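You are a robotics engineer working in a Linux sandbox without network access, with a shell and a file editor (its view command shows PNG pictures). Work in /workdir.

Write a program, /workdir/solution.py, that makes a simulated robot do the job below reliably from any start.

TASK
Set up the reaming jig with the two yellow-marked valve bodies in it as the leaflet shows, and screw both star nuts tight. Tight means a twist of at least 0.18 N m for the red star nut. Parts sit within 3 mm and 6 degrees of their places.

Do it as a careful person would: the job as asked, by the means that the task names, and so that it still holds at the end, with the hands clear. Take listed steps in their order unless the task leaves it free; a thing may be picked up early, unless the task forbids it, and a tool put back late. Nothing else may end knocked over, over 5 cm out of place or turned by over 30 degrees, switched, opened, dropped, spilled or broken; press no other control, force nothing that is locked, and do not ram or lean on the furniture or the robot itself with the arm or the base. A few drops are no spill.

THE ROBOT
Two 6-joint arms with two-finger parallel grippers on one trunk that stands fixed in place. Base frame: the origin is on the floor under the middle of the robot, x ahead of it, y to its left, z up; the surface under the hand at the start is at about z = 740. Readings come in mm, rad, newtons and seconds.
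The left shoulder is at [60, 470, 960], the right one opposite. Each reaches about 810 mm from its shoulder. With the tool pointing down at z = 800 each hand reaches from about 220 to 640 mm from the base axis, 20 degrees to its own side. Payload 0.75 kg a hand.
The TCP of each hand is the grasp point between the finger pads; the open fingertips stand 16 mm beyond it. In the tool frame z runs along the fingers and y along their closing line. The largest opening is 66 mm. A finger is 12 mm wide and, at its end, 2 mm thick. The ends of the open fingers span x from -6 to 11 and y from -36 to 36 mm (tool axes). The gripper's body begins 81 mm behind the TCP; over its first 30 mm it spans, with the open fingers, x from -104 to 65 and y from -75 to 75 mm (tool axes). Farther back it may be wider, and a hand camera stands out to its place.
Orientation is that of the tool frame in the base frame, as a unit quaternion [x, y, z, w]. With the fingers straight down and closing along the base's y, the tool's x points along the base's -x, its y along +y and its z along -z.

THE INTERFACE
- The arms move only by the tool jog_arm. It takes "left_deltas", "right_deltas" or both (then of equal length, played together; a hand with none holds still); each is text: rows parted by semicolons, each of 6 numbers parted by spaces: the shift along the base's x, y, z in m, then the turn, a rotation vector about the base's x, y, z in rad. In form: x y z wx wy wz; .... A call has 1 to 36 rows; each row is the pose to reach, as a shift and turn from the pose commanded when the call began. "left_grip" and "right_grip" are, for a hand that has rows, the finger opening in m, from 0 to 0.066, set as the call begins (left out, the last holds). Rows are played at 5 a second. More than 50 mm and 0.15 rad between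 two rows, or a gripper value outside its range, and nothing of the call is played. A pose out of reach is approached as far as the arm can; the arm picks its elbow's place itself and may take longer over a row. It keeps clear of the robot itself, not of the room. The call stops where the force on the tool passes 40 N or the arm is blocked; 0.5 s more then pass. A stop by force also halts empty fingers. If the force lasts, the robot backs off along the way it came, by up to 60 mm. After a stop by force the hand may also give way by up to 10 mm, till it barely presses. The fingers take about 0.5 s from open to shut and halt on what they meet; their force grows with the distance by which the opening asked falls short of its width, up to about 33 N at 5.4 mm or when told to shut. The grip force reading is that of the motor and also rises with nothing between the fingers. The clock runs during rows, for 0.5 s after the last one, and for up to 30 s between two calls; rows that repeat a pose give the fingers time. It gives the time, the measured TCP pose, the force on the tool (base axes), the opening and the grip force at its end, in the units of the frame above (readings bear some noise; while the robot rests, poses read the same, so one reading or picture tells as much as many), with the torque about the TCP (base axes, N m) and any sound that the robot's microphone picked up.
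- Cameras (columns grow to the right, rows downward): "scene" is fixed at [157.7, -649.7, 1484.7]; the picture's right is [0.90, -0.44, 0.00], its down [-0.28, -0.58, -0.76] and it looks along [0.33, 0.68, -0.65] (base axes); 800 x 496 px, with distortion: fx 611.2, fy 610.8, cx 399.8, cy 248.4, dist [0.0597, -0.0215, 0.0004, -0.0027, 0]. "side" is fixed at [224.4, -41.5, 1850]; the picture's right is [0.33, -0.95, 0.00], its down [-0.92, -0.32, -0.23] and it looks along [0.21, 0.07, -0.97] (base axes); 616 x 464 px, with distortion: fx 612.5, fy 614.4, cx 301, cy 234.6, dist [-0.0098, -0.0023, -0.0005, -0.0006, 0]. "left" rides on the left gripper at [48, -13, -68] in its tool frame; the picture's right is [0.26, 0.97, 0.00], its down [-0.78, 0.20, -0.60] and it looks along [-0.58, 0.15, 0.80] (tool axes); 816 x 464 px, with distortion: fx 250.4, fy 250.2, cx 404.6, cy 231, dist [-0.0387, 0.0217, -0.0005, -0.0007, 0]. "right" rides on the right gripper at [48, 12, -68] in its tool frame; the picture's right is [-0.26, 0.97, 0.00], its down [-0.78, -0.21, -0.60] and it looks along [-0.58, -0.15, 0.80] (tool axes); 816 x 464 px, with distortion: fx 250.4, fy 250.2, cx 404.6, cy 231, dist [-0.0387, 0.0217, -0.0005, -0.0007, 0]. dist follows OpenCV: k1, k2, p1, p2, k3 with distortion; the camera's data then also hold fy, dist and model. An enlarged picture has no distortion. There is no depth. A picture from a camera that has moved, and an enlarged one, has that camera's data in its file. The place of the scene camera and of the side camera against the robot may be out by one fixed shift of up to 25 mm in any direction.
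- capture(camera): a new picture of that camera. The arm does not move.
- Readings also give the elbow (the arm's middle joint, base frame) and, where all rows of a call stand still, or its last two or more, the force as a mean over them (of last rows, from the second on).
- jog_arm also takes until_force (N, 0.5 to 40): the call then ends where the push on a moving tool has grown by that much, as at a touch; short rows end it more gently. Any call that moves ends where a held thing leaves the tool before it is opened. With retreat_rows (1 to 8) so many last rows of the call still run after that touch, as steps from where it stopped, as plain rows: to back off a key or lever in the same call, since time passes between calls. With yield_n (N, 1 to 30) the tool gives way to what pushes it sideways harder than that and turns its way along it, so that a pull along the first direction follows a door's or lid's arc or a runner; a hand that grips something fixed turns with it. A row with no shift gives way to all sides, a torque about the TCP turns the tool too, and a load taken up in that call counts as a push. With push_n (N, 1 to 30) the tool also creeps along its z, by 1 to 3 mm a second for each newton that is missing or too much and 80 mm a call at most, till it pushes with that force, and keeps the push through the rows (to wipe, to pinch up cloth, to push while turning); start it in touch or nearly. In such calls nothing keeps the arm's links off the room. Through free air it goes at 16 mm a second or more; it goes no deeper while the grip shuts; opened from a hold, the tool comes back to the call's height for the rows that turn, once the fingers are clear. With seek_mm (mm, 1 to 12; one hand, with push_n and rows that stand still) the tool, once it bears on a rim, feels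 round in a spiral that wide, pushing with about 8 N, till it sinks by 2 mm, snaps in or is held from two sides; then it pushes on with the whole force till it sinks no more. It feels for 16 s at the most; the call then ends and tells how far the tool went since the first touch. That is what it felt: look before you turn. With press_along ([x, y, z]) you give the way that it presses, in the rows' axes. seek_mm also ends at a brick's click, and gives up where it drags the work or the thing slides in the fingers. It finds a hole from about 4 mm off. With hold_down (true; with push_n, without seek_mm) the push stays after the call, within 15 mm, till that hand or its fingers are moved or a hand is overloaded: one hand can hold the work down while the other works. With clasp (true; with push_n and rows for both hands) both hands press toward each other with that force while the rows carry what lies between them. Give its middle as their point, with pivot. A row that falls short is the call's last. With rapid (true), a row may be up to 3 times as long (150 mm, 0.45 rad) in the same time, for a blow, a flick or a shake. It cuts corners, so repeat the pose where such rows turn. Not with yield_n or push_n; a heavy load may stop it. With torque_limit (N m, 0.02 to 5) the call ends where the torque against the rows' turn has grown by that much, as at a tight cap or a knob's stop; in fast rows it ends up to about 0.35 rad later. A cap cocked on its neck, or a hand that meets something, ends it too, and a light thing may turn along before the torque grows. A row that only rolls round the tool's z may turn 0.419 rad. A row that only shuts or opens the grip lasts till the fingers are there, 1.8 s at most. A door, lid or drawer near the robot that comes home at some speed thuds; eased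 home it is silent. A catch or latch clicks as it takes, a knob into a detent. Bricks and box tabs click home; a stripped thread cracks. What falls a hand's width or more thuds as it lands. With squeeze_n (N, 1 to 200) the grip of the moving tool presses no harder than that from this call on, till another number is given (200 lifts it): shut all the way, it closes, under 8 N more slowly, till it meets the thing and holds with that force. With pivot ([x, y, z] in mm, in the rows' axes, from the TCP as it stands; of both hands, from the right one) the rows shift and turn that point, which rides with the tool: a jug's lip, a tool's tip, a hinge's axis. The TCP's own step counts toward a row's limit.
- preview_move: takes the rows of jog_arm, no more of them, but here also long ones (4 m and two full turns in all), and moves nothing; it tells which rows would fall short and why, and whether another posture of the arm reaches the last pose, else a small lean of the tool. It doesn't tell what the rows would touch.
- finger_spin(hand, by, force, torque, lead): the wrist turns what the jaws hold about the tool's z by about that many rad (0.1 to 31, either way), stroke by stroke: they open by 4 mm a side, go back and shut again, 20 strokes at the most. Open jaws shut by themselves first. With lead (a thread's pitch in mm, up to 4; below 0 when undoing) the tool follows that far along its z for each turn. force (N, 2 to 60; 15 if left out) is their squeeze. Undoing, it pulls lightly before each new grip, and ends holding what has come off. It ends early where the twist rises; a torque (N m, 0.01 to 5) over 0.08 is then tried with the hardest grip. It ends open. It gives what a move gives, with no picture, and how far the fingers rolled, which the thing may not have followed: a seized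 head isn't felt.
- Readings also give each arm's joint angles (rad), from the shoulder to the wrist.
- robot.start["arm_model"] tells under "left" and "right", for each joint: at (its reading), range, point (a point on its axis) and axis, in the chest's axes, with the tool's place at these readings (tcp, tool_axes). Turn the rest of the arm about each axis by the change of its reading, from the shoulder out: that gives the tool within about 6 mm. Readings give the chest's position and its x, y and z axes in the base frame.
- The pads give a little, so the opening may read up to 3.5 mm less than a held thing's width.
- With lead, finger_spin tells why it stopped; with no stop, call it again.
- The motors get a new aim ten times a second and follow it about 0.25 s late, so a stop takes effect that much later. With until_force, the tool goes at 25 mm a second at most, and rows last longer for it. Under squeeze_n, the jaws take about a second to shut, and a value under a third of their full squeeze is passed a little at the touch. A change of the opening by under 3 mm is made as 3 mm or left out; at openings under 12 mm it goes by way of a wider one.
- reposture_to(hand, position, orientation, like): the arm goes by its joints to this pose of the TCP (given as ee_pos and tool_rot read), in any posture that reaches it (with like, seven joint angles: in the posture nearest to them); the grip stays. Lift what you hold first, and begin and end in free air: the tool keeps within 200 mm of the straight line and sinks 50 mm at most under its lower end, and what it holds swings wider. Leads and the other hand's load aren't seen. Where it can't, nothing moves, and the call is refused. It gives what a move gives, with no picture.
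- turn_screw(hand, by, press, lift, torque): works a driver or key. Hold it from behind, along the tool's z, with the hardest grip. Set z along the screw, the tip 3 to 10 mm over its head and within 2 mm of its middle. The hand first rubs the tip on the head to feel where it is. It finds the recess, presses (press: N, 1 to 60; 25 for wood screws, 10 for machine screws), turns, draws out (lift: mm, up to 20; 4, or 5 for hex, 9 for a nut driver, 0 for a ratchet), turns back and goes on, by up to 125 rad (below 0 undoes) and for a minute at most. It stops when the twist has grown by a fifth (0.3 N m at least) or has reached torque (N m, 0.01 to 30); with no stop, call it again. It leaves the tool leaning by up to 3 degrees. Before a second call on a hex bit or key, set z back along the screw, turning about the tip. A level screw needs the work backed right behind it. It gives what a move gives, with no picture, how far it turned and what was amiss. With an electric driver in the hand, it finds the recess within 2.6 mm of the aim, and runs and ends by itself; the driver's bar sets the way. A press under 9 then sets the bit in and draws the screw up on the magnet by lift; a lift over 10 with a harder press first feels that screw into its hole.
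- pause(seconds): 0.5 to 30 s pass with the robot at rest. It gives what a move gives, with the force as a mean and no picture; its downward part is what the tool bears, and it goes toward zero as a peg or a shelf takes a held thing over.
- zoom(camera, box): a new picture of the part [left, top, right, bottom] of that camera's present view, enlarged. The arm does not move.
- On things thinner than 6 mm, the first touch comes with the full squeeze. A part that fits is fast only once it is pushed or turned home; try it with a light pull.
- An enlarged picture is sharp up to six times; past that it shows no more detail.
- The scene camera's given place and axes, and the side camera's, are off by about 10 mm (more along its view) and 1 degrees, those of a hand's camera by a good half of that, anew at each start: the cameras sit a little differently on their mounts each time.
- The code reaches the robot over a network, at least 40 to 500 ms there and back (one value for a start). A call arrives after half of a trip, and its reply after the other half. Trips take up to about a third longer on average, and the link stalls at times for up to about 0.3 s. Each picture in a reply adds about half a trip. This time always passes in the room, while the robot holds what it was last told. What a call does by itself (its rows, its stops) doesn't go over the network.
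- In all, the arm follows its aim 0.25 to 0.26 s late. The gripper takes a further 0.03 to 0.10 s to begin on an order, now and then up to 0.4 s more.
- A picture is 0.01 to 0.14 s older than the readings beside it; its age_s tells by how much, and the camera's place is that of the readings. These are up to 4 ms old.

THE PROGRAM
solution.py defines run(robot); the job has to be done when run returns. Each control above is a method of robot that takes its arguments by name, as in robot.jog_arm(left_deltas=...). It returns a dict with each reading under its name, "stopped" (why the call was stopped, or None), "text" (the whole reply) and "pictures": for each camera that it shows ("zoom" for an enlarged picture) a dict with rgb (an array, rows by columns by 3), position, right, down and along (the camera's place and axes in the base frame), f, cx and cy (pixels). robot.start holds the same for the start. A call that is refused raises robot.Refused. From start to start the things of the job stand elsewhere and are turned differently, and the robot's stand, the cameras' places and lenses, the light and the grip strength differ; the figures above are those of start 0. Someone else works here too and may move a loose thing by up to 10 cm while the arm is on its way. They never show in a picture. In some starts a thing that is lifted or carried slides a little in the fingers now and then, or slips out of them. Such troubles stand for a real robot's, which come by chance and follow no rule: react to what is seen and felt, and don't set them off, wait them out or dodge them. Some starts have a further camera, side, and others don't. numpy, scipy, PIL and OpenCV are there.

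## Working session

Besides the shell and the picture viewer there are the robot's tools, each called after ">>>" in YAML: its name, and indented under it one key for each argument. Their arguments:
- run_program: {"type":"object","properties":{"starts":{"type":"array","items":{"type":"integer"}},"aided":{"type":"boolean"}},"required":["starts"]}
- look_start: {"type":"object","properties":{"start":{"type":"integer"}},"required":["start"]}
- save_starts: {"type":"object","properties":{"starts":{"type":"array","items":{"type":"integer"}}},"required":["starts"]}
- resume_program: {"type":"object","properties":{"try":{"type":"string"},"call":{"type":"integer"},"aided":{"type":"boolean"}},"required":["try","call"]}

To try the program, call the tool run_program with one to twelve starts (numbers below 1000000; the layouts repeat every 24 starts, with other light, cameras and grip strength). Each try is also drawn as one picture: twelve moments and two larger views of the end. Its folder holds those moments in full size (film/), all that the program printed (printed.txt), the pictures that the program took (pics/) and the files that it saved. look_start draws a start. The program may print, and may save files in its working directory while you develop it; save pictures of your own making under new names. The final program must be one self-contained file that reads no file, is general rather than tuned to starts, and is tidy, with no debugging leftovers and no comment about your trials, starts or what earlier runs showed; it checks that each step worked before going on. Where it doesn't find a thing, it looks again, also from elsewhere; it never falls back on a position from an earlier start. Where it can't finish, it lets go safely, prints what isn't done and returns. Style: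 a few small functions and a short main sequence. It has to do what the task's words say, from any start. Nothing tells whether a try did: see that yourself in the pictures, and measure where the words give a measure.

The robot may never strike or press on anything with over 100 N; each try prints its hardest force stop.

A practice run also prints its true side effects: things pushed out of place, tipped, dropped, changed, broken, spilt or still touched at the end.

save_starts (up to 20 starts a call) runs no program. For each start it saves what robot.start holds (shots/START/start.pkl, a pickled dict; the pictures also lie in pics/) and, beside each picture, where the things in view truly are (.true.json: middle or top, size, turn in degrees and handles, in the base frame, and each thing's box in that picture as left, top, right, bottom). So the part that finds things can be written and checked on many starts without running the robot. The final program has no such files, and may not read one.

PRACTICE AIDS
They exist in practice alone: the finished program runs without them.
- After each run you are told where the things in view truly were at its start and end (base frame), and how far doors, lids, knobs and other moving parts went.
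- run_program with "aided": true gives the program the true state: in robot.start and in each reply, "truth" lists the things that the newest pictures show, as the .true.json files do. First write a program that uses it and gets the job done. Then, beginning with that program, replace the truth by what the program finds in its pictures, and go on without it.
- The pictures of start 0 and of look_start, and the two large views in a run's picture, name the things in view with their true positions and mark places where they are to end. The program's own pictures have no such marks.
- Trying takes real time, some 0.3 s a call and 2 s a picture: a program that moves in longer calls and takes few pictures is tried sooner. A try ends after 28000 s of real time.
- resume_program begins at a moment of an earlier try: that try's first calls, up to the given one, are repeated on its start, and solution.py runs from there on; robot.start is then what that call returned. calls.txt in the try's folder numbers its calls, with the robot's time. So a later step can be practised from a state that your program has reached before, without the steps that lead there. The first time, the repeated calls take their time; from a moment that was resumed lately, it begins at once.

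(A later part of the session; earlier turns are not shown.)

```bash
cd /workdir; cat src/g_bench.py src/h_work.py
```

```text
from f_plan import *  #dev


# ---------------------------------------------------------------- the bench

SURVEY = [(290, 420, 1040, -15, -5), (470, 400, 1040, -15, 3), (540, 300, 1050, -15, 12), (500, 130, 1040, -15, 15),
          (470, 170, 1010, -75, 8), (380, 120, 1030, -20, 0), (290, 100, 1030, -15, -5)]
SURVEY_CHANGES = [(0, 0), (40, -25), (-30, 20)]
LOOSE = [FULL_RACK, VEE, VALVE, BRIDGE, BUSH, WASHER, NUT]


class Bench:
    """The two arms, and what they have seen of the table."""

    def __init__(self, robot):
        self.arms = [Arm(robot, name) for name in SIDES]
        self.jig, self.things, self.last = None, [], np.array([450., 0, TABLE])
        self.cells = np.stack(np.meshgrid(np.arange(200., 1000, 10), np.arange(-850., 850, 10), [TABLE], indexing='ij'), -1)[:, :, 0]
        self.bare, self.taken = np.zeros((2, *self.cells.shape[:2]))

    def loose(self, kind=None):
        return [thing for thing in self.things if thing.seat is None and kind in (None, thing.kind)]

    def built(self, kind=None):
        return [thing for thing in self.things if thing.seat is not None and kind in (None, thing.kind)]

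    def carried(self, view):
        return [Thing(view.arm.held.kind, view.arm.tool(view.q) @ view.arm.grasp)] if view.arm.held else []

    def others(self, view, thing=None):
        """What may hide a thing in a picture."""
        return in_view(view, [t for t in (self.jig, *self.things, *self.carried(view)) if t is not thing])

    def walls(self):
        """Points round whatever large things stand behind the jig."""
        blocked = (self.taken > 0) & (self.bare == 0) & (self.cells[..., 0] > self.jig.place[0, 3] + 50)
        blocked = cv2.morphologyEx(blocked.astype(np.uint8), cv2.MORPH_OPEN, np.ones((5, 5), np.uint8))
        rim = self.cells[blocked > cv2.erode(blocked, np.ones((5, 5), np.uint8))]
        return np.concatenate([rim + (0, 0, height) for height in range(0, 231, 10)])

    def points(self, without=None):
        """Points on all that the hand must keep off."""
        things = [thing for thing in (self.jig, *self.things) if thing is not without]
        return np.concatenate([self.walls()] + [apply(thing.place, thing.kind.shape.skin()) for thing in things])

    def note(self, view):
        """Brings the loose things and the bare mat up to date with a picture."""
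        masks, back = colours(view), inv(camera(view))
        known = [self.jig, *self.built(), *self.carried(view)]
        hidden = covered(view, in_view(view, known), 3)
        for thing in self.loose():
            whole = view.outline(thing.kind.shape, back @ thing.place)
            shown = whole & ~hidden
            if shown.sum() > max(40, .6 * whole.sum()) and view.inside(view.pixels(apply(back, thing.middle)), 8):
                if masks['mat'][shown].mean() > .85:
                    log('  gone', thing.kind.name, thing.place)  #dev
                    self.things.remove(thing)
                elif masks[thing.kind.colour][shown].mean() > .7 and thing.doubt < 1.3 * norm(apply(back, thing.middle)):
                    known += [thing] * (thing.kind not in (RACK, PILLAR))
        for new in sightings(view, masks, LOOSE, known):
            self.enter(new)
        hidden = covered(view, in_view(view, [self.jig, *self.things, *self.carried(view)]), 4)
        seen = apply(back, self.cells)
        uv = view.pixels(seen)
        ok = view.inside(uv) & (norm(seen, axis=2) < 2.2 * np.minimum(seen[..., 2], camera(view)[2, 3] - TABLE))
        u, v = (uv * ok[..., None]).round().astype(int).transpose(2, 0, 1)
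        self.bare += ok & ~hidden[v, u] & (cv2.erode(masks['mat'].view(np.uint8), np.ones((3, 3), np.uint8)) > 0)[v, u]
        self.taken += ok & ~hidden[v, u] & ~masks['mat'][v, u]

    def enter(self, new):
        """Takes a sighting into the list of things, unless a better one holds its place."""
        offset = apply(inv(self.jig.place), new.middle)
        if abs(offset[0]) > 600 or abs(offset[1]) > 380:
            return
        rivals = [thing for thing in self.loose() if thing.overlaps(new) and {thing.kind, new.kind} != {RACK, PILLAR}]
        if any(thing.doubt < new.doubt for thing in rivals):
            return
        same = next((thing for thing in rivals if thing.kind is new.kind), None)
        self.things = [thing for thing in self.things if thing is same or thing not in rivals]
        if same:
            same.place, same.doubt = new.kind.turned(new.place, same.place), new.doubt
        else:
            log('  new', new.kind.name, new.place, new.doubt, [t.kind.name for t in rivals])  #dev
            self.things.append(new)

    def align(self, view, reaches=(8, 4, 2)):
        return calibrate(view, self.jig.place, JIG.shape, self.others(view, self.jig), reaches)

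    def look(self, arm):
        """Takes a picture and learns from it. view.jig is the jig as the hand now reckons it, if it shows."""
        view = arm.look()
        view.jig = self.align(view)
        self.note(view)
        return view

    def clear(self, arm, q, points, gap):
        """Whether the hand and its load can travel at these joint angles."""
        tool = raised(arm.tool(q), -15)
        near = points[norm(points[:, :2] - tool[:2, 3], axis=1) < 260]
        if arm.held:
            kind, place = arm.held.kind, tool @ arm.grasp
            if apply(place, kind.corners)[:, 2].min() < TABLE or kind.shape.distance(apply(inv(place), near), 10) < 8:
                return False
        return room(arm, tool, gap, near, 10) > 8 and arm.off_trunk(tool)

    def travel(self, arm, goal, opening=None):
        """Takes a hand up, over everything and down to a tool pose; the other hand makes way first."""
        for other in self.arms:
            if other is not arm and norm(other.tool()[:3, 3] - other.parking[:3, 3]) > 60:
                self.travel_alone(other, other.parking)
        self.travel_alone(arm, goal, opening)

    def travel_alone(self, arm, goal, opening=None):
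        start, points, gap = arm.tool(), self.points(), max(arm.gap, opening or 0)

        def column(T, level):
            heights = np.linspace(0, max(0, level - T[2, 3]), math.ceil(max(0, level - T[2, 3]) / 30) + 1)
            return [np.clip(arm.solve(raised(T, height)), LOWEST - .15, HIGHEST) for height in heights]

        for level in np.arange(min(start[2, 3], goal[2, 3]), 1100, 20):
            up, down = column(start, level), column(goal, level)[::-1]
            across = arm.pace(up[-1], down[0], 20)
            if all(self.clear(arm, q, points, gap) for q in [up[-1]] + across[::-1]):
                break
        else:
            raise Trouble('no free way')
        if len(up) > 1 and opening is not None:
            arm.follow(up[1:], 30)
            up = up[-1:]
        arm.follow(up[1:] + down[:1], opening=opening, touching=True)
        arm.follow(down[1:] or down, 25)

    def calibrate(self, arm):
        """Looks the table over from high up until the jig shows, and calibrates the arm on it."""
        views = []
        for shift, swing in SURVEY_CHANGES:
            for x, y, z, yaw, lean in SURVEY:
                tool = tool_pose((x + shift, y * arm.side, z), (yaw + swing) * DEG * arm.side, lean * DEG)
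                arm.follow([np.clip(arm.solve(tool), LOWEST - .15, HIGHEST)], hold=1)
                views.append(arm.look())
            arm.follow([arm.solve(arm.parking)])
            arm.mount = find_mount(views)
            found = find_jig(views)
            if found:
                break
        else:
            raise Trouble('the jig was not found')
        best, T = found
        if self.jig is None:
            seen = camera(best) @ T
            self.jig = Thing(JIG, flat(*seen[:2, 3], TABLE + PLATE, math.atan2(seen[1, 0], seen[0, 0])))
            log('jig', self.jig.place)  #dev
        calibrate(best, self.jig.place, JIG.shape, in_view(best, []), (4, 2), T)
        for view in sorted(views, key=lambda view: norm(view.q - best.q))[1:]:
            self.align(view, (16, 8, 4, 2))
        log(arm.name, np.degrees(arm.errors[:6]), arm.errors[6:12])  #dev
        return views

    def survey(self):
        for arm in self.arms:
            arm.repose(arm.solve(raised(arm.parking, 30)))
        for view in [view for arm in self.arms for view in self.calibrate(arm)]:
            self.note(view)

    def look_at(self, spot, swing=0., height=230.):
        """Looks down on a spot of the table with the nearer hand, turned by an angle from its outward direction."""
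        arm = self.arms[int(spot[1] < 0)]
        outward = math.atan2(spot[1] - 470 * arm.side, spot[0] - 60) + swing
        tool = flat(*spot[:2], TABLE + height, outward) @ tool_pose((-.3 * height, 0, 0), 0, 5 * DEG)
        self.travel(arm, arm.tool(np.clip(arm.solve(tool), LOWEST, HIGHEST)), 66.)
        dev.snap(self.look(arm), self, 'search')  #dev
        return  #dev
        self.look(arm)

    def search(self, kind, near):
        """Looks for missing things of a kind, first near a spot and then all over the table."""
        jig = self.jig.place[:3, 3]
        spots = [(near, 0, 200), (near, .8, 230), (near, -.8, 230), (near + (-90, 0, 0), 0, 260)]
        spots += [(jig + (x, y, 0), swing, 280) for swing in (0, .6, -.6) for y in np.array([330, 110, -110, -330]) * (np.sign(near[1]) or 1)
                  for x in (-150, 90)]
        for spot, swing, height in spots:
            if len(self.loose(kind) + self.built(kind)) >= len(kind.seats):
                return
            try:
                self.look_at(np.maximum(spot, (330, -700, 0)), swing, height)
            except Trouble as trouble:
                log('NOTE', trouble)  #dev
                continue
from g_bench import *  #dev


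# ---------------------------------------------------------------- taking and putting

TAKING_PLAY, PUTTING_PLAY = 14., 6.
AIMS = np.r_[np.zeros((2, 3)), ring(1.5, 0, 4), ring(2.8, 0, 6)]


def locate(bench, arm, thing):
    """Looks at a loose thing from close by, and fails if it is not where it was."""
    before = thing.place
    view = bench.look(arm)
    if thing not in bench.things:
        raise Trouble(f'the {thing.kind.name} has gone')
    place, share = refine(view, thing.kind, thing.place, bench.others(view, thing), 2.)
    log('  locate', before, place, share)  #dev
    dev.snap(view, bench, 'locate', [Thing(thing.kind, place)], thing)  #dev
    if share < .45:
        bench.things.remove(thing)
        raise Trouble(f'the {thing.kind.name} does not show')
    thing.place, thing.doubt = thing.kind.turned(place, before), norm(apply(inv(camera(view)), thing.middle))
    moved = untwist(inv(before) @ thing.place)
    if norm(moved[:3]) > 10 or norm(moved[3:]) > 12 * DEG:
        raise Trouble(f'the {thing.kind.name} lies otherwise')


def take(bench, arm, thing, width, tool, rise):
    grasp = inv(thing.place) @ tool
    hover = apply(thing.place, thing.kind.corners)[:, 2].max() + 14 - apply(tool, PAD)[2]
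    outlook, points, wide = raised(tool, hover) @ pose((0, 0, -15)), bench.points(), min(66., width + 30)
    while room(arm, raised(outlook, -8), wide, points) < 5 and outlook[2, 3] < 1000:
        outlook = raised(outlook, 10)
    bench.travel(arm, outlook, wide)
    locate(bench, arm, thing)
    tool = thing.place @ grasp
    if room(arm, tool, width + TAKING_PLAY, bench.points(thing)) < -1:
        raise Trouble(f'something is in the way of the {thing.kind.name}')
    arm.slide(raised(tool, hover - 5), opening=width + TAKING_PLAY)
    arm.settle(raised(tool, hover - 5), 2., 4.)
    if norm(arm.miss(tool)[:2]) > 5:
        raise Trouble('the hand does not come to its place')
    arm.slide(raised(tool, 1))
    arm.settle(tool, 1.2, 1.2, tries=3)
    arm.grip(0)
    log('  gripped', arm.gap, width, arm.miss(tool))  #dev
    if not width - 5 < arm.gap < width + 3:
        arm.grip(width + TAKING_PLAY)
        arm.slide(raised(tool, hover))
        raise Trouble(f'the {thing.kind.name} is not between the fingers')
    bench.things.remove(thing)
    arm.held, arm.grasp = thing, inv(arm.tool()) @ thing.place
    arm.grasp[1, 3] = inv(grasp)[1, 3]
    arm.slide(raised(tool, rise))


def best_fit(view, shape, T, prior, moves, others):
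    """Fits a shape from its expected pose and, if that does not convince, from other starts."""
    def fitted(start, reaches):
        fit, share, _ = view.fit(shape, T, prior, reaches, others, start=start)
        moved = untwist(inv(T) @ fit)
        return share - .02 * math.sqrt(moved @ inv(prior) @ moved), fit
    fits = [fitted(T, (3, 2)), fitted(T, (7, 4, 2))]
    if max(score for score, _ in fits) < .72:
        fits += [fitted(T @ move, (10, 5, 2)) for move in moves]
    return max(fits, key=lambda fit: fit[0])


def check_grasp(view):
    """Sees how the thing lies in the fingers."""
    arm = view.arm
    pads = inv(arm.grasp) @ pose(PAD)
    prior = adjoint(pads) @ spread(2.5, .7, 2.5, .02, .06, .03) @ adjoint(pads).T
    slips = [pads @ twist([x, 0, z, 0, pitch, 0]) @ inv(pads) for x, z, pitch in product((-4, 0, 4), (-4, 0, 4), (-.15, 0, .15))]
    share, T = best_fit(view, arm.held.kind.shape, inv(arm.mount) @ arm.grasp, prior, slips, in_view(view, []))
    d = untwist(pose(-PAD) @ arm.mount @ T @ inv(arm.grasp) @ pose(PAD)); log('  in hand', share, d[:3], np.degrees(d[3:]), arm.gap)  #dev
    if share < .35:
        raise Trouble(f'the {arm.held.kind.name} does not show in the fingers')
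    arm.grasp = arm.mount @ T


def lower(arm, place, entry):
    """Lowers the held thing in light steps till it sinks no more. Gives how far above its place it stays."""
    tool, foot = place @ inv(arm.grasp), apply(arm.grasp, (0, 0, arm.held.kind.corners[:, 2].min()))
    stalls = 0
    trace = []  #dev
    for _ in range(30):
        miss = arm.miss(tool, foot)
        height, inside = -miss[2], -miss[2] < entry - 2.5
        trace.append(miss)  #dev
        if height < 0 or stalls > (1, 2, 4)[(entry > 0) + inside]:
            break
        if height > entry + 4.5 or (entry and height > entry + 1 and norm(miss[:2]) > .9 and not stalls):
            level = max(min(entry + 3, height), height - 7)
        else:
            level = max(height - (6 if height < entry - 6 and not stalls else 3.2 + stalls / 2), -3)
        shift = (ring(1.2, 0, 3)[stalls % 3] * (stalls > 0) - miss * (.6, .6, 0)) * inside
        arm.slide(pose(shift) @ raised(tool, level), touching=level < entry + 1 or stalls > 0)
        stalls = stalls + 1 if level < height - 2 and height + arm.miss(tool, foot)[2] < .6 else 0
    log('  lower', *trace)  #dev
    return height


def let_go(bench, arm):
    """Opens the fingers where the thing stands, and lifts them off it."""
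    thing, tool = arm.held, arm.tool()
    thing.place = tool @ arm.grasp
    bench.things.append(thing)
    arm.held = None
    arm.grip(arm.gap + 2 + PUTTING_PLAY)
    top = apply(thing.place, thing.kind.corners)[:, 2].max()
    arm.slide(raised(tool, top + 16 - apply(tool, PAD)[2]))
    return thing


def put(bench, arm, place, tool, entry):
    """Carries the held thing to a place and lets it in, aiming anew where it stays on a rim."""
    kind = arm.held.kind
    place = kind.turned(place, tool @ arm.grasp, kind.choice)
    bench.travel(arm, raised(place @ inv(arm.grasp), entry + 14))
    for offset in AIMS:
        view = bench.look(arm)
        check_grasp(view)
        dev.snap(view, bench, 'above')  #dev
        seen = view.jig @ inv(bench.jig.place) @ place if view.jig is not None and entry else place
        if not entry and kind.shape.distance(apply(inv(place), bench.points())) < 5:
            raise Trouble('the place is not free')
        if lower(arm, pose(offset) @ seen, entry) < max(entry - 2.8, 3):
            return
        arm.slide(raised(place @ inv(arm.grasp), entry + 8), touching=True)
    raise Trouble(f'the {kind.name} does not go in')


def check_seat(bench, arm, thing, seat):
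    """Looks whether a thing sits in its seat; if not, it counts as loose where it is."""
    thing.seat, kind = seat, thing.kind
    view = bench.look(arm)
    jig, eye = bench.jig.place if view.jig is None else view.jig, camera(view)
    place = kind.turned(jig @ seat, thing.place, kind.choice)
    middle = adjoint(pose(kind.middle))
    prior = middle @ spread(3, 3, 4, .1, .1, .1) @ middle.T
    moves = [inv(place) @ thing.place] + [pose((x, y, min(kind.entry, 7))) for x, y in product((-3, 0, 3), repeat=2)]
    share, T = best_fit(view, kind.shape, inv(eye) @ place, prior, moves, bench.others(view, thing))
    off, lean = apply(inv(place) @ eye @ T, kind.middle) - kind.middle, tilt(place, eye @ T)
    log('  seat', share, off, np.degrees(lean))  #dev
    thing.place = bench.jig.place @ inv(jig) @ eye @ T
    dev.snap(view, bench, 'seat')  #dev
    if share < .4 or norm(off) > 2.8 or lean > 5.5 * DEG:
        thing.seat = None
        raise Trouble(f'the {kind.name} is not in its seat')
    thing.place = kind.turned(bench.jig.place @ seat, thing.place, kind.choice)


# ---------------------------------------------------------------- the star nuts

def stroke_range(arm, place, grasp, points):
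    """How far each way a hand can go round a nut's axis."""
    ends = []
    for step in (-10 * DEG, 10 * DEG):
        yaw, q = 0., arm.solve(place @ grasp)
        while True:
            tool = place @ spin(0, 0, yaw + step) @ grasp
            q, last = arm.solve(tool), q
            if not arm.allows(q) or np.abs(q - last).max() > .5 or room(arm, tool, 50, points, 6) < 5:
                break
            yaw += step
        ends.append(yaw)
    return ends


def swing(arm, place, grasp, start, end, **options):
    yaws = np.linspace(start, end, math.ceil(abs(end - start) / .12) + 1)[1:]
    arm.follow([arm.solve(place @ spin(0, 0, yaw) @ grasp) for yaw in yaws], **options)


def screw_on(bench, arm, seat, place, tool):
    put(bench, arm, place, tool, NUT.entry)


# ---------------------------------------------------------------- the job

def resting_places(bench, thing):
    """Free places on the mat where one grasp can be changed for another."""
    kind = thing.kind
    busy = np.ones(bench.bare.shape, np.uint8) * (bench.bare > 0)
    index = ((bench.points(thing)[:, :2] - bench.cells[0, 0, :2]) / 10).round().astype(int)
    busy[tuple(index.clip(0, np.array(busy.shape) - 1).T)] = 0
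    space = 10 * cv2.distanceTransform(busy, cv2.DIST_L2, 5) - min(kind.radius, 60)
    places = []
    for centre in ((300, 0), (380, 0), (330, 150), (330, -150)):
        cost = norm(bench.cells[..., :2] - centre, axis=2) + 4 * np.maximum(45 - space, 0) + 1e4 * (space < 18)
        x, y, _ = bench.cells[np.unravel_index(cost.argmin(), cost.shape)]
        places += [flat(x, y, TABLE, yaw) for yaw in np.arange(0, 2 * PI / kind.turns - .01, PI / 4)]
    return places


def next_move(bench, kind):
    """The thing to move next, the seat that it is meant for, the station it goes to, and how."""
    seats = [seat for seat in kind.seats if not any(thing.seat is seat for thing in bench.built(kind))]
    sources = {thing: Station(kind, thing.place, bench.points(thing), 22, TAKING_PLAY) for thing in bench.loose(kind)}
    if not sources:
        raise Trouble(f'no {kind.name} was found')
    sweep = range(7) if kind is NUT else (0,)
    targets = [Station(kind, bench.jig.place @ seat, bench.points(), kind.entry + 14, PUTTING_PLAY, sweep) for seat in seats]
    choices = [min(((best_carry(bench.arms, source, target), thing, seat, target) for thing, source in sources.items()),
                   key=lambda choice: choice[0][0]) for seat, target in zip(seats, targets)]
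    carry, thing, seat, target = max(choices, key=lambda choice: choice[0][0])
    log('direct', [round(float(c[0][0]), 1) for c in choices])  #dev
    best, limit = (thing, seat, target, carry), carry[0] - 2.5
    floor = best_carry(bench.arms, target, target)[0] / 2
    for thing, source in sources.items() if limit > floor + .5 else ():
        places = [other.place for other in targets if other is not target] if kind is PILLAR else resting_places(bench, thing)
        points = bench.points(thing)
        for place in places:
            stop = Station(kind, place, points, 28, TAKING_PLAY)
            first = best_carry(bench.arms, source, stop, limit - floor)
            second = first[1] and best_carry(bench.arms, stop, target, limit - first[0])
            if second and second[1]:
                best, limit = (thing, None, stop, first), first[0] + second[0]
        if best[1] is None:
            break
    if best[3][1] is None:
        raise Trouble(f'no way to bring a {kind.name} to its seat')
    return best


def set_down(bench, arm):
    """Puts the held thing on a free place."""
    kind, points = arm.held.kind, bench.points()
    if kind is PILLAR:
        places = [rack.place @ hole for rack in bench.loose(RACK) for hole in RACK_HOLES] + [bench.jig.place @ seat for seat in kind.seats]
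        places = [place for place in places if all(norm(place[:2, 3] - other.place[:2, 3]) > 15 for other in bench.things if other.kind is kind)]
    else:
        places = [place @ spin(0, 0, 2 * PI * k / kind.turns) for place in resting_places(bench, arm.held) for k in range(kind.turns)]
    if kind is PILLAR:
        places = [place @ spin(0, 0, PI * k / 6) for place in places for k in range(12)]
    for place in sorted(places, key=lambda place: strain(arm, place @ inv(arm.grasp), 28)):
        tool = place @ inv(arm.grasp)
        if strain(arm, tool, 28) < np.inf and room(arm, tool, arm.gap + PUTTING_PLAY, points) > 2:
            put(bench, arm, place, tool, kind.entry * (kind is PILLAR))
            return let_go(bench, arm)
    raise Trouble(f'no place for the {kind.name}')


def recover(bench):
    """After a failed move: frees the hands and lifts them."""
    for arm in bench.arms:
        if arm.held and (arm.gap < 5 or 'left the tool' in str(arm.reply['stopped'])):
            log('NOTE lost', arm.tool() @ arm.grasp)  #dev
            bench.last, arm.held = arm.tool()[:3, 3], None
        if arm.held:
            arm.slide(raised(arm.tool(), 10), touching=True)
            set_down(bench, arm)


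def build(bench, kind):
    """Brings one thing of a kind into the jig, or a stage nearer to it."""
    recover(bench)
    bench.search(kind, bench.last)
    thing, seat, target, (cost, arm, width, take_at, put_at) = next_move(bench, kind)
    log('MOVE', kind.name, thing.place, 'relay' if seat is None else seat[:2, 3], target.place, arm.name, width, cost, take_at, put_at)  #dev
    bench.last = thing.middle
    take(bench, arm, thing, width, take_at, 22)
    if kind is NUT and seat is not None:
        return screw_on(bench, arm, seat, target.place, put_at)
    put(bench, arm, target.place, put_at, kind.entry if seat is not None or kind is PILLAR else 0)
    let_go(bench, arm)
    if seat is not None:
        check_seat(bench, arm, thing, seat)
```

```bash
cd /workdir; for f in devrun.py devlog.py rec.py lg.py tl.py t3.py t_see.py t_bench.py t_plan.py mm.py; do echo "#### $f"; cat $f; done; cat resume.txt; ls runs | tail -20; ls shots | wc -l
```

```text
#### devrun.py
import sys,os,pickle,copyreg,traceback,json; sys.path[:0]=['/workdir','/workdir/src']
from h_work import *
from rec import Recorder
import b_models
KINDS={k.name:k for k in vars(b_models).values() if isinstance(k,Kind)}
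def kind_of(n): return KINDS[n]
copyreg.pickle(Kind,lambda k:(kind_of,(k.name,)))
def snap(view,bench,tag,extra=(),without=None):
    im=view.rgb[:,:,::-1].copy(); J=getattr(view,'jig',None)
    ts=[(Thing(JIG,bench.jig.place if J is None else J),(0,255,255))]+[(t,(255,0,255)) for t in [*bench.things,*bench.carried(view),*extra] if t is not without]
    al=in_view(view,[t for t,_ in ts])
    for k,(t,c) in enumerate(ts):
        T=al[k+1][1]; P,_=view.visible(t.kind.shape,T,al[:k+1]+al[k+2:])
        for u in view.pixels(apply(T,P)): cv2.circle(im,(int(u[0]*16),int(u[1]*16)),5,c,-1,cv2.LINE_AA,4)
    cv2.imwrite('s%04d_%s.jpg'%(dev.robot.n,tag),im[::-1,::-1],[1,92])
dev.snap=snap
def save(bench):
    rs=[a.robot for a in bench.arms]
    for a in bench.arms: a.robot=None
    pickle.dump(bench,open('b%04d.pkl'%dev.robot.n,'wb'))
    for a,r in zip(bench.arms,rs): a.robot=r
dev.save=save
def loadb(path,robot=None):
    b=pickle.load(open(path,'rb'))
    for a in b.arms: a.robot=robot
    for t in b.things:
        if t.seat is not None: t.seat=min(t.kind.seats,key=lambda s:norm(s-t.seat))
    return b
def begin(robot):
    robot=dev.robot=Recorder(robot); dev.f=open('log.txt','w')
    if robot.start['t']>0:
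        run,n=open('/workdir/resume.txt').read().split(); robot.n=int(n)
        return robot,loadb('/workdir/runs/%s/b%04d.pkl'%(run,int(n)),robot)
    return robot,None
#### devlog.py
import numpy as np,time
class dev: f=None; robot=None; quiet=False; snap=save=lambda *a:None
def log(*a):
    def fmt(x):
        if isinstance(x,np.ndarray):
            if x.shape==(4,4): return '<%.1f %.1f %.1f y%.1f t%.1f>'%(*x[:3,3],np.degrees(np.arctan2(x[1,0],x[0,0])),np.degrees(np.arccos(min(1,abs(x[2,2])))))
            return '['+' '.join('%.1f'%v for v in x.ravel())+']'
        return '%.2f'%x if isinstance(x,float) else str(x)
    if dev.quiet: return
    r=dev.robot; print(('%4d %5.0f'%(r.n,r.t) if r else ''),*map(fmt,a),file=dev.f,flush=True)
#### rec.py
import pickle,cv2,time,numpy as np
def pack(r):
    r=dict(r)
    if 'pictures' in r: r['pictures']={k:{**p,'rgb':cv2.imencode('.png',p['rgb'],[cv2.IMWRITE_PNG_COMPRESSION,1])[1]} for k,p in r['pictures'].items()}
    return r
def unpack(r):
    r=dict(r)
    if 'pictures' in r: r['pictures']={k:{**p,'rgb':cv2.imdecode(p['rgb'],1)} for k,p in r['pictures'].items()}
    return r
class Recorder:
    def __init__(s,robot):
        s.robot=robot; s.start=robot.start; s.Refused=robot.Refused; s.f=open('rec.pkl','wb'); s.n=0; s.t=0; s.truth=None
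        pickle.dump(('start',{},pack(robot.start)),s.f)
    def __getattr__(s,name):
        def call(**k):
            r=getattr(s.robot,name)(**k); s.n+=1; s.t=r.get('t',s.t); s.truth=r.get('truth',s.truth); pickle.dump((name,k,pack(r)),s.f); s.f.flush(); return r
        return call
def load(run):
    import glob
    f=open(glob.glob(f'/workdir/runs/{run}/rec.pkl')[0],'rb'); out=[]
    try:
        while True: out.append(pickle.load(f))
    except EOFError: return out
class End(BaseException): pass
class Replay:
    class Refused(Exception): pass
    def __init__(s,run): s.log=load(run); s.start=unpack(s.log[0][2]); s.n=0; s.t=0; s.truth=None
    def __getattr__(s,name):
        def call(**k):
            if s.n+1>=len(s.log): raise End()
            if s.log[s.n+1][0]!=name:
                if name!='capture': return unpack(next(l[2] for l in s.log[s.n::-1] if 't' in l[2]))
                while s.log[s.n+1][0]!=name: s.n+=1
            s.n+=1; r=unpack(s.log[s.n][2]); s.t=r.get('t',s.t); s.truth=r.get('truth',s.truth); return r
        return call
#### lg.py
import sys,glob,re
# lg.py run [from [to]] : compact log
run=sys.argv[1]; a=int(sys.argv[2]) if len(sys.argv)>2 else 0; b=int(sys.argv[3]) if len(sys.argv)>3 else 1e9
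for d in sorted(glob.glob('/workdir/runs/%s*'%run)):
    print('==',d.split('/')[-1]); line=''
    for l in open(d+'/log.txt'):
        w=l.split()
        if not w: continue
        if not w[0].isdigit(): line+=' '+l.strip()[:150]; continue
        n=int(w[0])
        if not a<=n<=b or len(w)<3: continue
        k=w[2]; r=' '.join(w[3:])
        if k=='MOVE':
            m=re.search(r'(relay|\[.*?\]) <.*?> (left|right) (\d+) (\S+) .* t(\S+)>$',r); print(line); line='%d/%ss %s %s %s%s c%s t%s:'%(n,w[1],w[4][:4] if w[3]!='vee' else 'vee',m[1].replace('.0',''),m[2][0],m[3],m[4][:-1],m[5][:-2])
        elif k=='in': v=re.findall(r'-?[\d.]+',r); line+=' H%s(%s,%s,p%s)'%(v[0][1:],v[1],v[3],v[5])
        elif k=='lower': v=re.findall(r'\[(.*?)\]',r); line+=' L%d[%s]'%(len(v),v[-1])
        elif k=='seat': line+=' S'+r[1:]
        elif k=='screw': line+=' '+r
        elif k in('TROUBLE','gone','NOTE'): line+=' !%d %s'%(n,r[:60] if k!='gone' else 'gone '+r[:9])
        elif k in('Traceback',) or k not in('cal','settle','new','locate','gripped','direct','jig','left','right'): line+=' '+l.strip()[:200]
    print(line)
#### tl.py
import sys,glob,cv2
from mm import tile
# tl.py run nc scale crop(0/1) ids...
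run,nc,k,crop=sys.argv[1],int(sys.argv[2]),float(sys.argv[3]),int(sys.argv[4])
fs=[f for i in sys.argv[5:] for f in sorted(glob.glob('/workdir/runs/%s/s%04d_*.jpg'%(run,int(i))))]
ims=[cv2.imread(f) for f in fs]
if crop: ims=[i[150:464,200:620] for i in ims]
tile('/workdir/view/a.png',ims,nc,k,[f.split('/')[-1][1:-4] for f in fs])
#### t3.py
from devrun import *
import time
from t_see import getviews
from rec import Replay
for run in ('009_start0','009_start7','009_start8'):
    arms,V=getviews(run); b=Bench(Replay(run)); b.arms=list(arms.values()); dev.quiet=True
    for h,arm in arms.items():
        views=V[h]; arm.mount=find_mount(views); best,T=find_jig(views)
        if b.jig is None:
            seen = camera(best) @ T; b.jig = Thing(JIG, flat(*seen[:2, 3], TABLE + PLATE, math.atan2(seen[1, 0], seen[0, 0])))
        calibrate(best, b.jig.place, JIG.shape, in_view(best, []), (4, 2), T)
        for view in sorted(views, key=lambda view: norm(view.q - best.q))[1:]: b.align(view, (16, 8, 4, 2))
    for v in V['left'][:6]+V['right'][:6]: b.note(v)
    b.last=np.zeros(3); out=''
    for kind in STEPS:
        while len(b.built(kind))<len(kind.seats):
            t=time.time(); thing,seat,target,(cost,arm,width,A,B)=next_move(b,kind); thing.place=target.place; thing.seat=seat
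            out+=' %s%s%+.0f/%.1f(%.0fs)'%('>' if seat is None else '',arm.name[0],math.degrees(math.asin(-A[2,0])),cost,time.time()-t)
        out+=' |'
    print(out)
#### t_see.py
import sys,time,pickle; sys.path[:0]=['/workdir','/workdir/src']
from d_see import *
from rec import *
from mm import tile
np.set_printoptions(precision=2,suppress=True,linewidth=200)
LAY=pickle.load(open('layouts.pkl','rb'))
def getviews(run):
    log=load(run); R=Replay(run); arms={h:Arm(R,h) for h in SIDES}; V={h:[] for h in SIDES}; last=None
    for n,k,r in log:
        if n=='capture':
            a=arms[k['camera']]; a.read(last); v=View(unpack(r)['pictures'][a.name]); v.arm,v.q,v.hand=a,a.q,finger_shape(round(a.gap,1)); V[a.name].append(v)
        else: last=r
    return arms,V
def show(v,things):
    im=v.rgb[:,:,::-1].copy()
    for t in things:
        T=inv(camera(v))@t.place; P,_=v.visible(t.kind.shape,T,in_view(v,[]))
        for u in v.pixels(apply(T,P)): cv2.circle(im,(int(u[0]*16),int(u[1]*16)),6,(255,0,255),-1,cv2.LINE_AA,4)
    return im[::-1,::-1]
def classes(v):
    m=colours(v); im=np.zeros_like(v.rgb)+90
    for k,c in(('mat',(0,90,0)),('steel',(230,230,230)),('black',(0,0,0)),('brass',(0,200,255)),('red',(0,0,255)),('blue',(255,0,0))): im[m[k]]=c
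    im[m['steel']&m['black']]=120; im[covered(v,in_view(v,[]),3)]=(70,0,70); return im[::-1,::-1]
if __name__=='__main__':
  for run in sys.argv[1:]:
    arms,V=getviews(run); jig=None; t0=time.time()
    for h,a in arms.items():
        a.mount=find_mount(V[h]); t1=time.time(); v,T=find_jig(V[h]); t2=time.time()
        if jig is None: J=camera(v)@T; jig=flat(J[0,3],J[1,3],TABLE+PLATE,math.atan2(J[1,0],J[0,0])); print('jig',untwist(jig),LAY[int(run.split('start')[1])%24]['jig'][:2,3])
        calibrate(v,jig,JIG.shape,in_view(v,[]),(4,2),T); out=[]
        for w in sorted(V[h],key=lambda w:norm(w.q-v.q))[1:]: calibrate(w,jig,JIG.shape,in_view(w,[]),(16,8,4,2)); out.append('%.2f/%.0f'%(w.cal[0],w.cal[2]))
        print(h,V[h].index(v),*out,np.degrees(a.errors[:6]),a.errors[6:12],'%.1f %.1f %.1f'%(t1-t0,t2-t1,time.time()-t2)); t0=time.time()
    ims=[]
    for h in SIDES:
        for v in V[h]:
            F=sightings(v,[FULL_RACK,VEE,VALVE,BRIDGE,BUSH,WASHER,NUT],[Thing(JIG,jig)]); print(h[0],' '.join('%s(%d,%d)%d/%d/%d'%(k.name.split()[-1][:4] if k is not VEE else 'vee',p[0,3],p[1,3],o*100,s*100,m*100) for k,p,o,s,m in getattr(v,'notes',[])))
            ims.append((show(v,F+[Thing(JIG,jig)]),classes(v)))
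    print(time.time()-t0)
    tile('view/a.png',[i for k in(1,4,9,12) for i in ims[k]],2)
#### t_bench.py
import sys,time,pickle; sys.path[:0]=['/workdir','/workdir/src']
from g_bench import *
from rec import *
from mm import tile
import g_bench
def plot(b):
    im=np.zeros(b.bare.shape+(3,),np.uint8)+60; im[b.taken>0]=(200,200,200); im[b.bare>0]=(0,110,0); im=cv2.resize(im,None,fx=5,fy=5,interpolation=0)
    P=b.points(); u=((P[:,:2]-(195,-855))/2).astype(int); ok=(u>=0).all(1)&(u<im.shape[:2]).all(1); im[u[ok,0],u[ok,1]]=(0,0,255)
    return im[::-1,::-1]
if __name__=='__main__':
  ims=[]
  for run in sys.argv[1:]:
    g_bench.SURVEY[:]=g_bench.SURVEY[:6]+g_bench.SURVEY[:2]
    R=Replay(run); b=Bench(R); t=time.time(); dev.quiet=True; b.survey(); print(time.time()-t,[t.kind.name[-4:] for t in b.things]); ims.append(plot(b))
  tile('view/a.png',ims,2)
#### t_plan.py
import sys,time,pickle; sys.path[:0]=['/workdir','/workdir/src']
from f_plan import *
from rec import *
LAY=pickle.load(open('layouts.pkl','rb')); LAY[15]['jig']=flat(510,-50,760,-PI/2)
R=Replay('009_start7'); arms=[Arm(R,h) for h in SIDES]
def lean(T,arm): 
    return math.degrees(math.asin(-T[2,0]))
if __name__=='__main__':
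  for i in range(24):
    J=LAY[i]['jig']; J=flat(round(J[0,3],-1),round(J[1,3],-1),760,-PI/2); things=[Thing(JIG,J)]; out='%2d (%d,%4d)'%(i,J[0,3],J[1,3])
    for kind in STEPS:
        out+=' |'
        for seat in kind.seats:
            pts=np.concatenate([apply(t.place,t.kind.shape.skin()) for t in things])
            S=Station(kind,J@seat,pts,kind.entry+15,5)
            c,arm,w,a,b=best_carry(arms,S,S)
            out+=' %s%+3.0f/%.1f'%(arm.name[0] if w!=14 else arm.name[0].upper(),lean(a,arm),c/2) if arm else ' ---------'
            things.append(Thing(kind,J@seat))
    print(out)
#### mm.py
import cv2,glob,numpy as np
def tile(out,ims,nc,k=1.,names=None):
    ims=[cv2.resize(np.ascontiguousarray(i),None,fx=k,fy=k,interpolation=cv2.INTER_AREA) for i in ims]
    h=max(i.shape[0] for i in ims); w=max(i.shape[1] for i in ims); o=np.zeros((h*((len(ims)+nc-1)//nc),w*nc,3),np.uint8)
    for j,i in enumerate(ims):
        if names: cv2.putText(i,str(names[j]),(4,14),0,.5,(0,255,255),1)
        o[j//nc*h:j//nc*h+i.shape[0],j%nc*w:j%nc*w+i.shape[1]]=i
    cv2.imwrite(out,o)
def M(out,ids,nc,k=1.):
    fs=[glob.glob(f'view/p{i:02d}_*')[0] for i in ids]
    tile(out,[cv2.imread(f)[::-1,::-1] for f in fs],nc,k,[f[5:-4] for f in fs])
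011_start0 113
003_start0
004_start0
005_start0
005_start24
006_start0
006_start17
006_start3
006_start9
007_start0
008_start0
009_start0
009_start7
009_start8
010_start0
011_start0
011_start7
012_start0
013_start0
013_start3
013_start7
24
```

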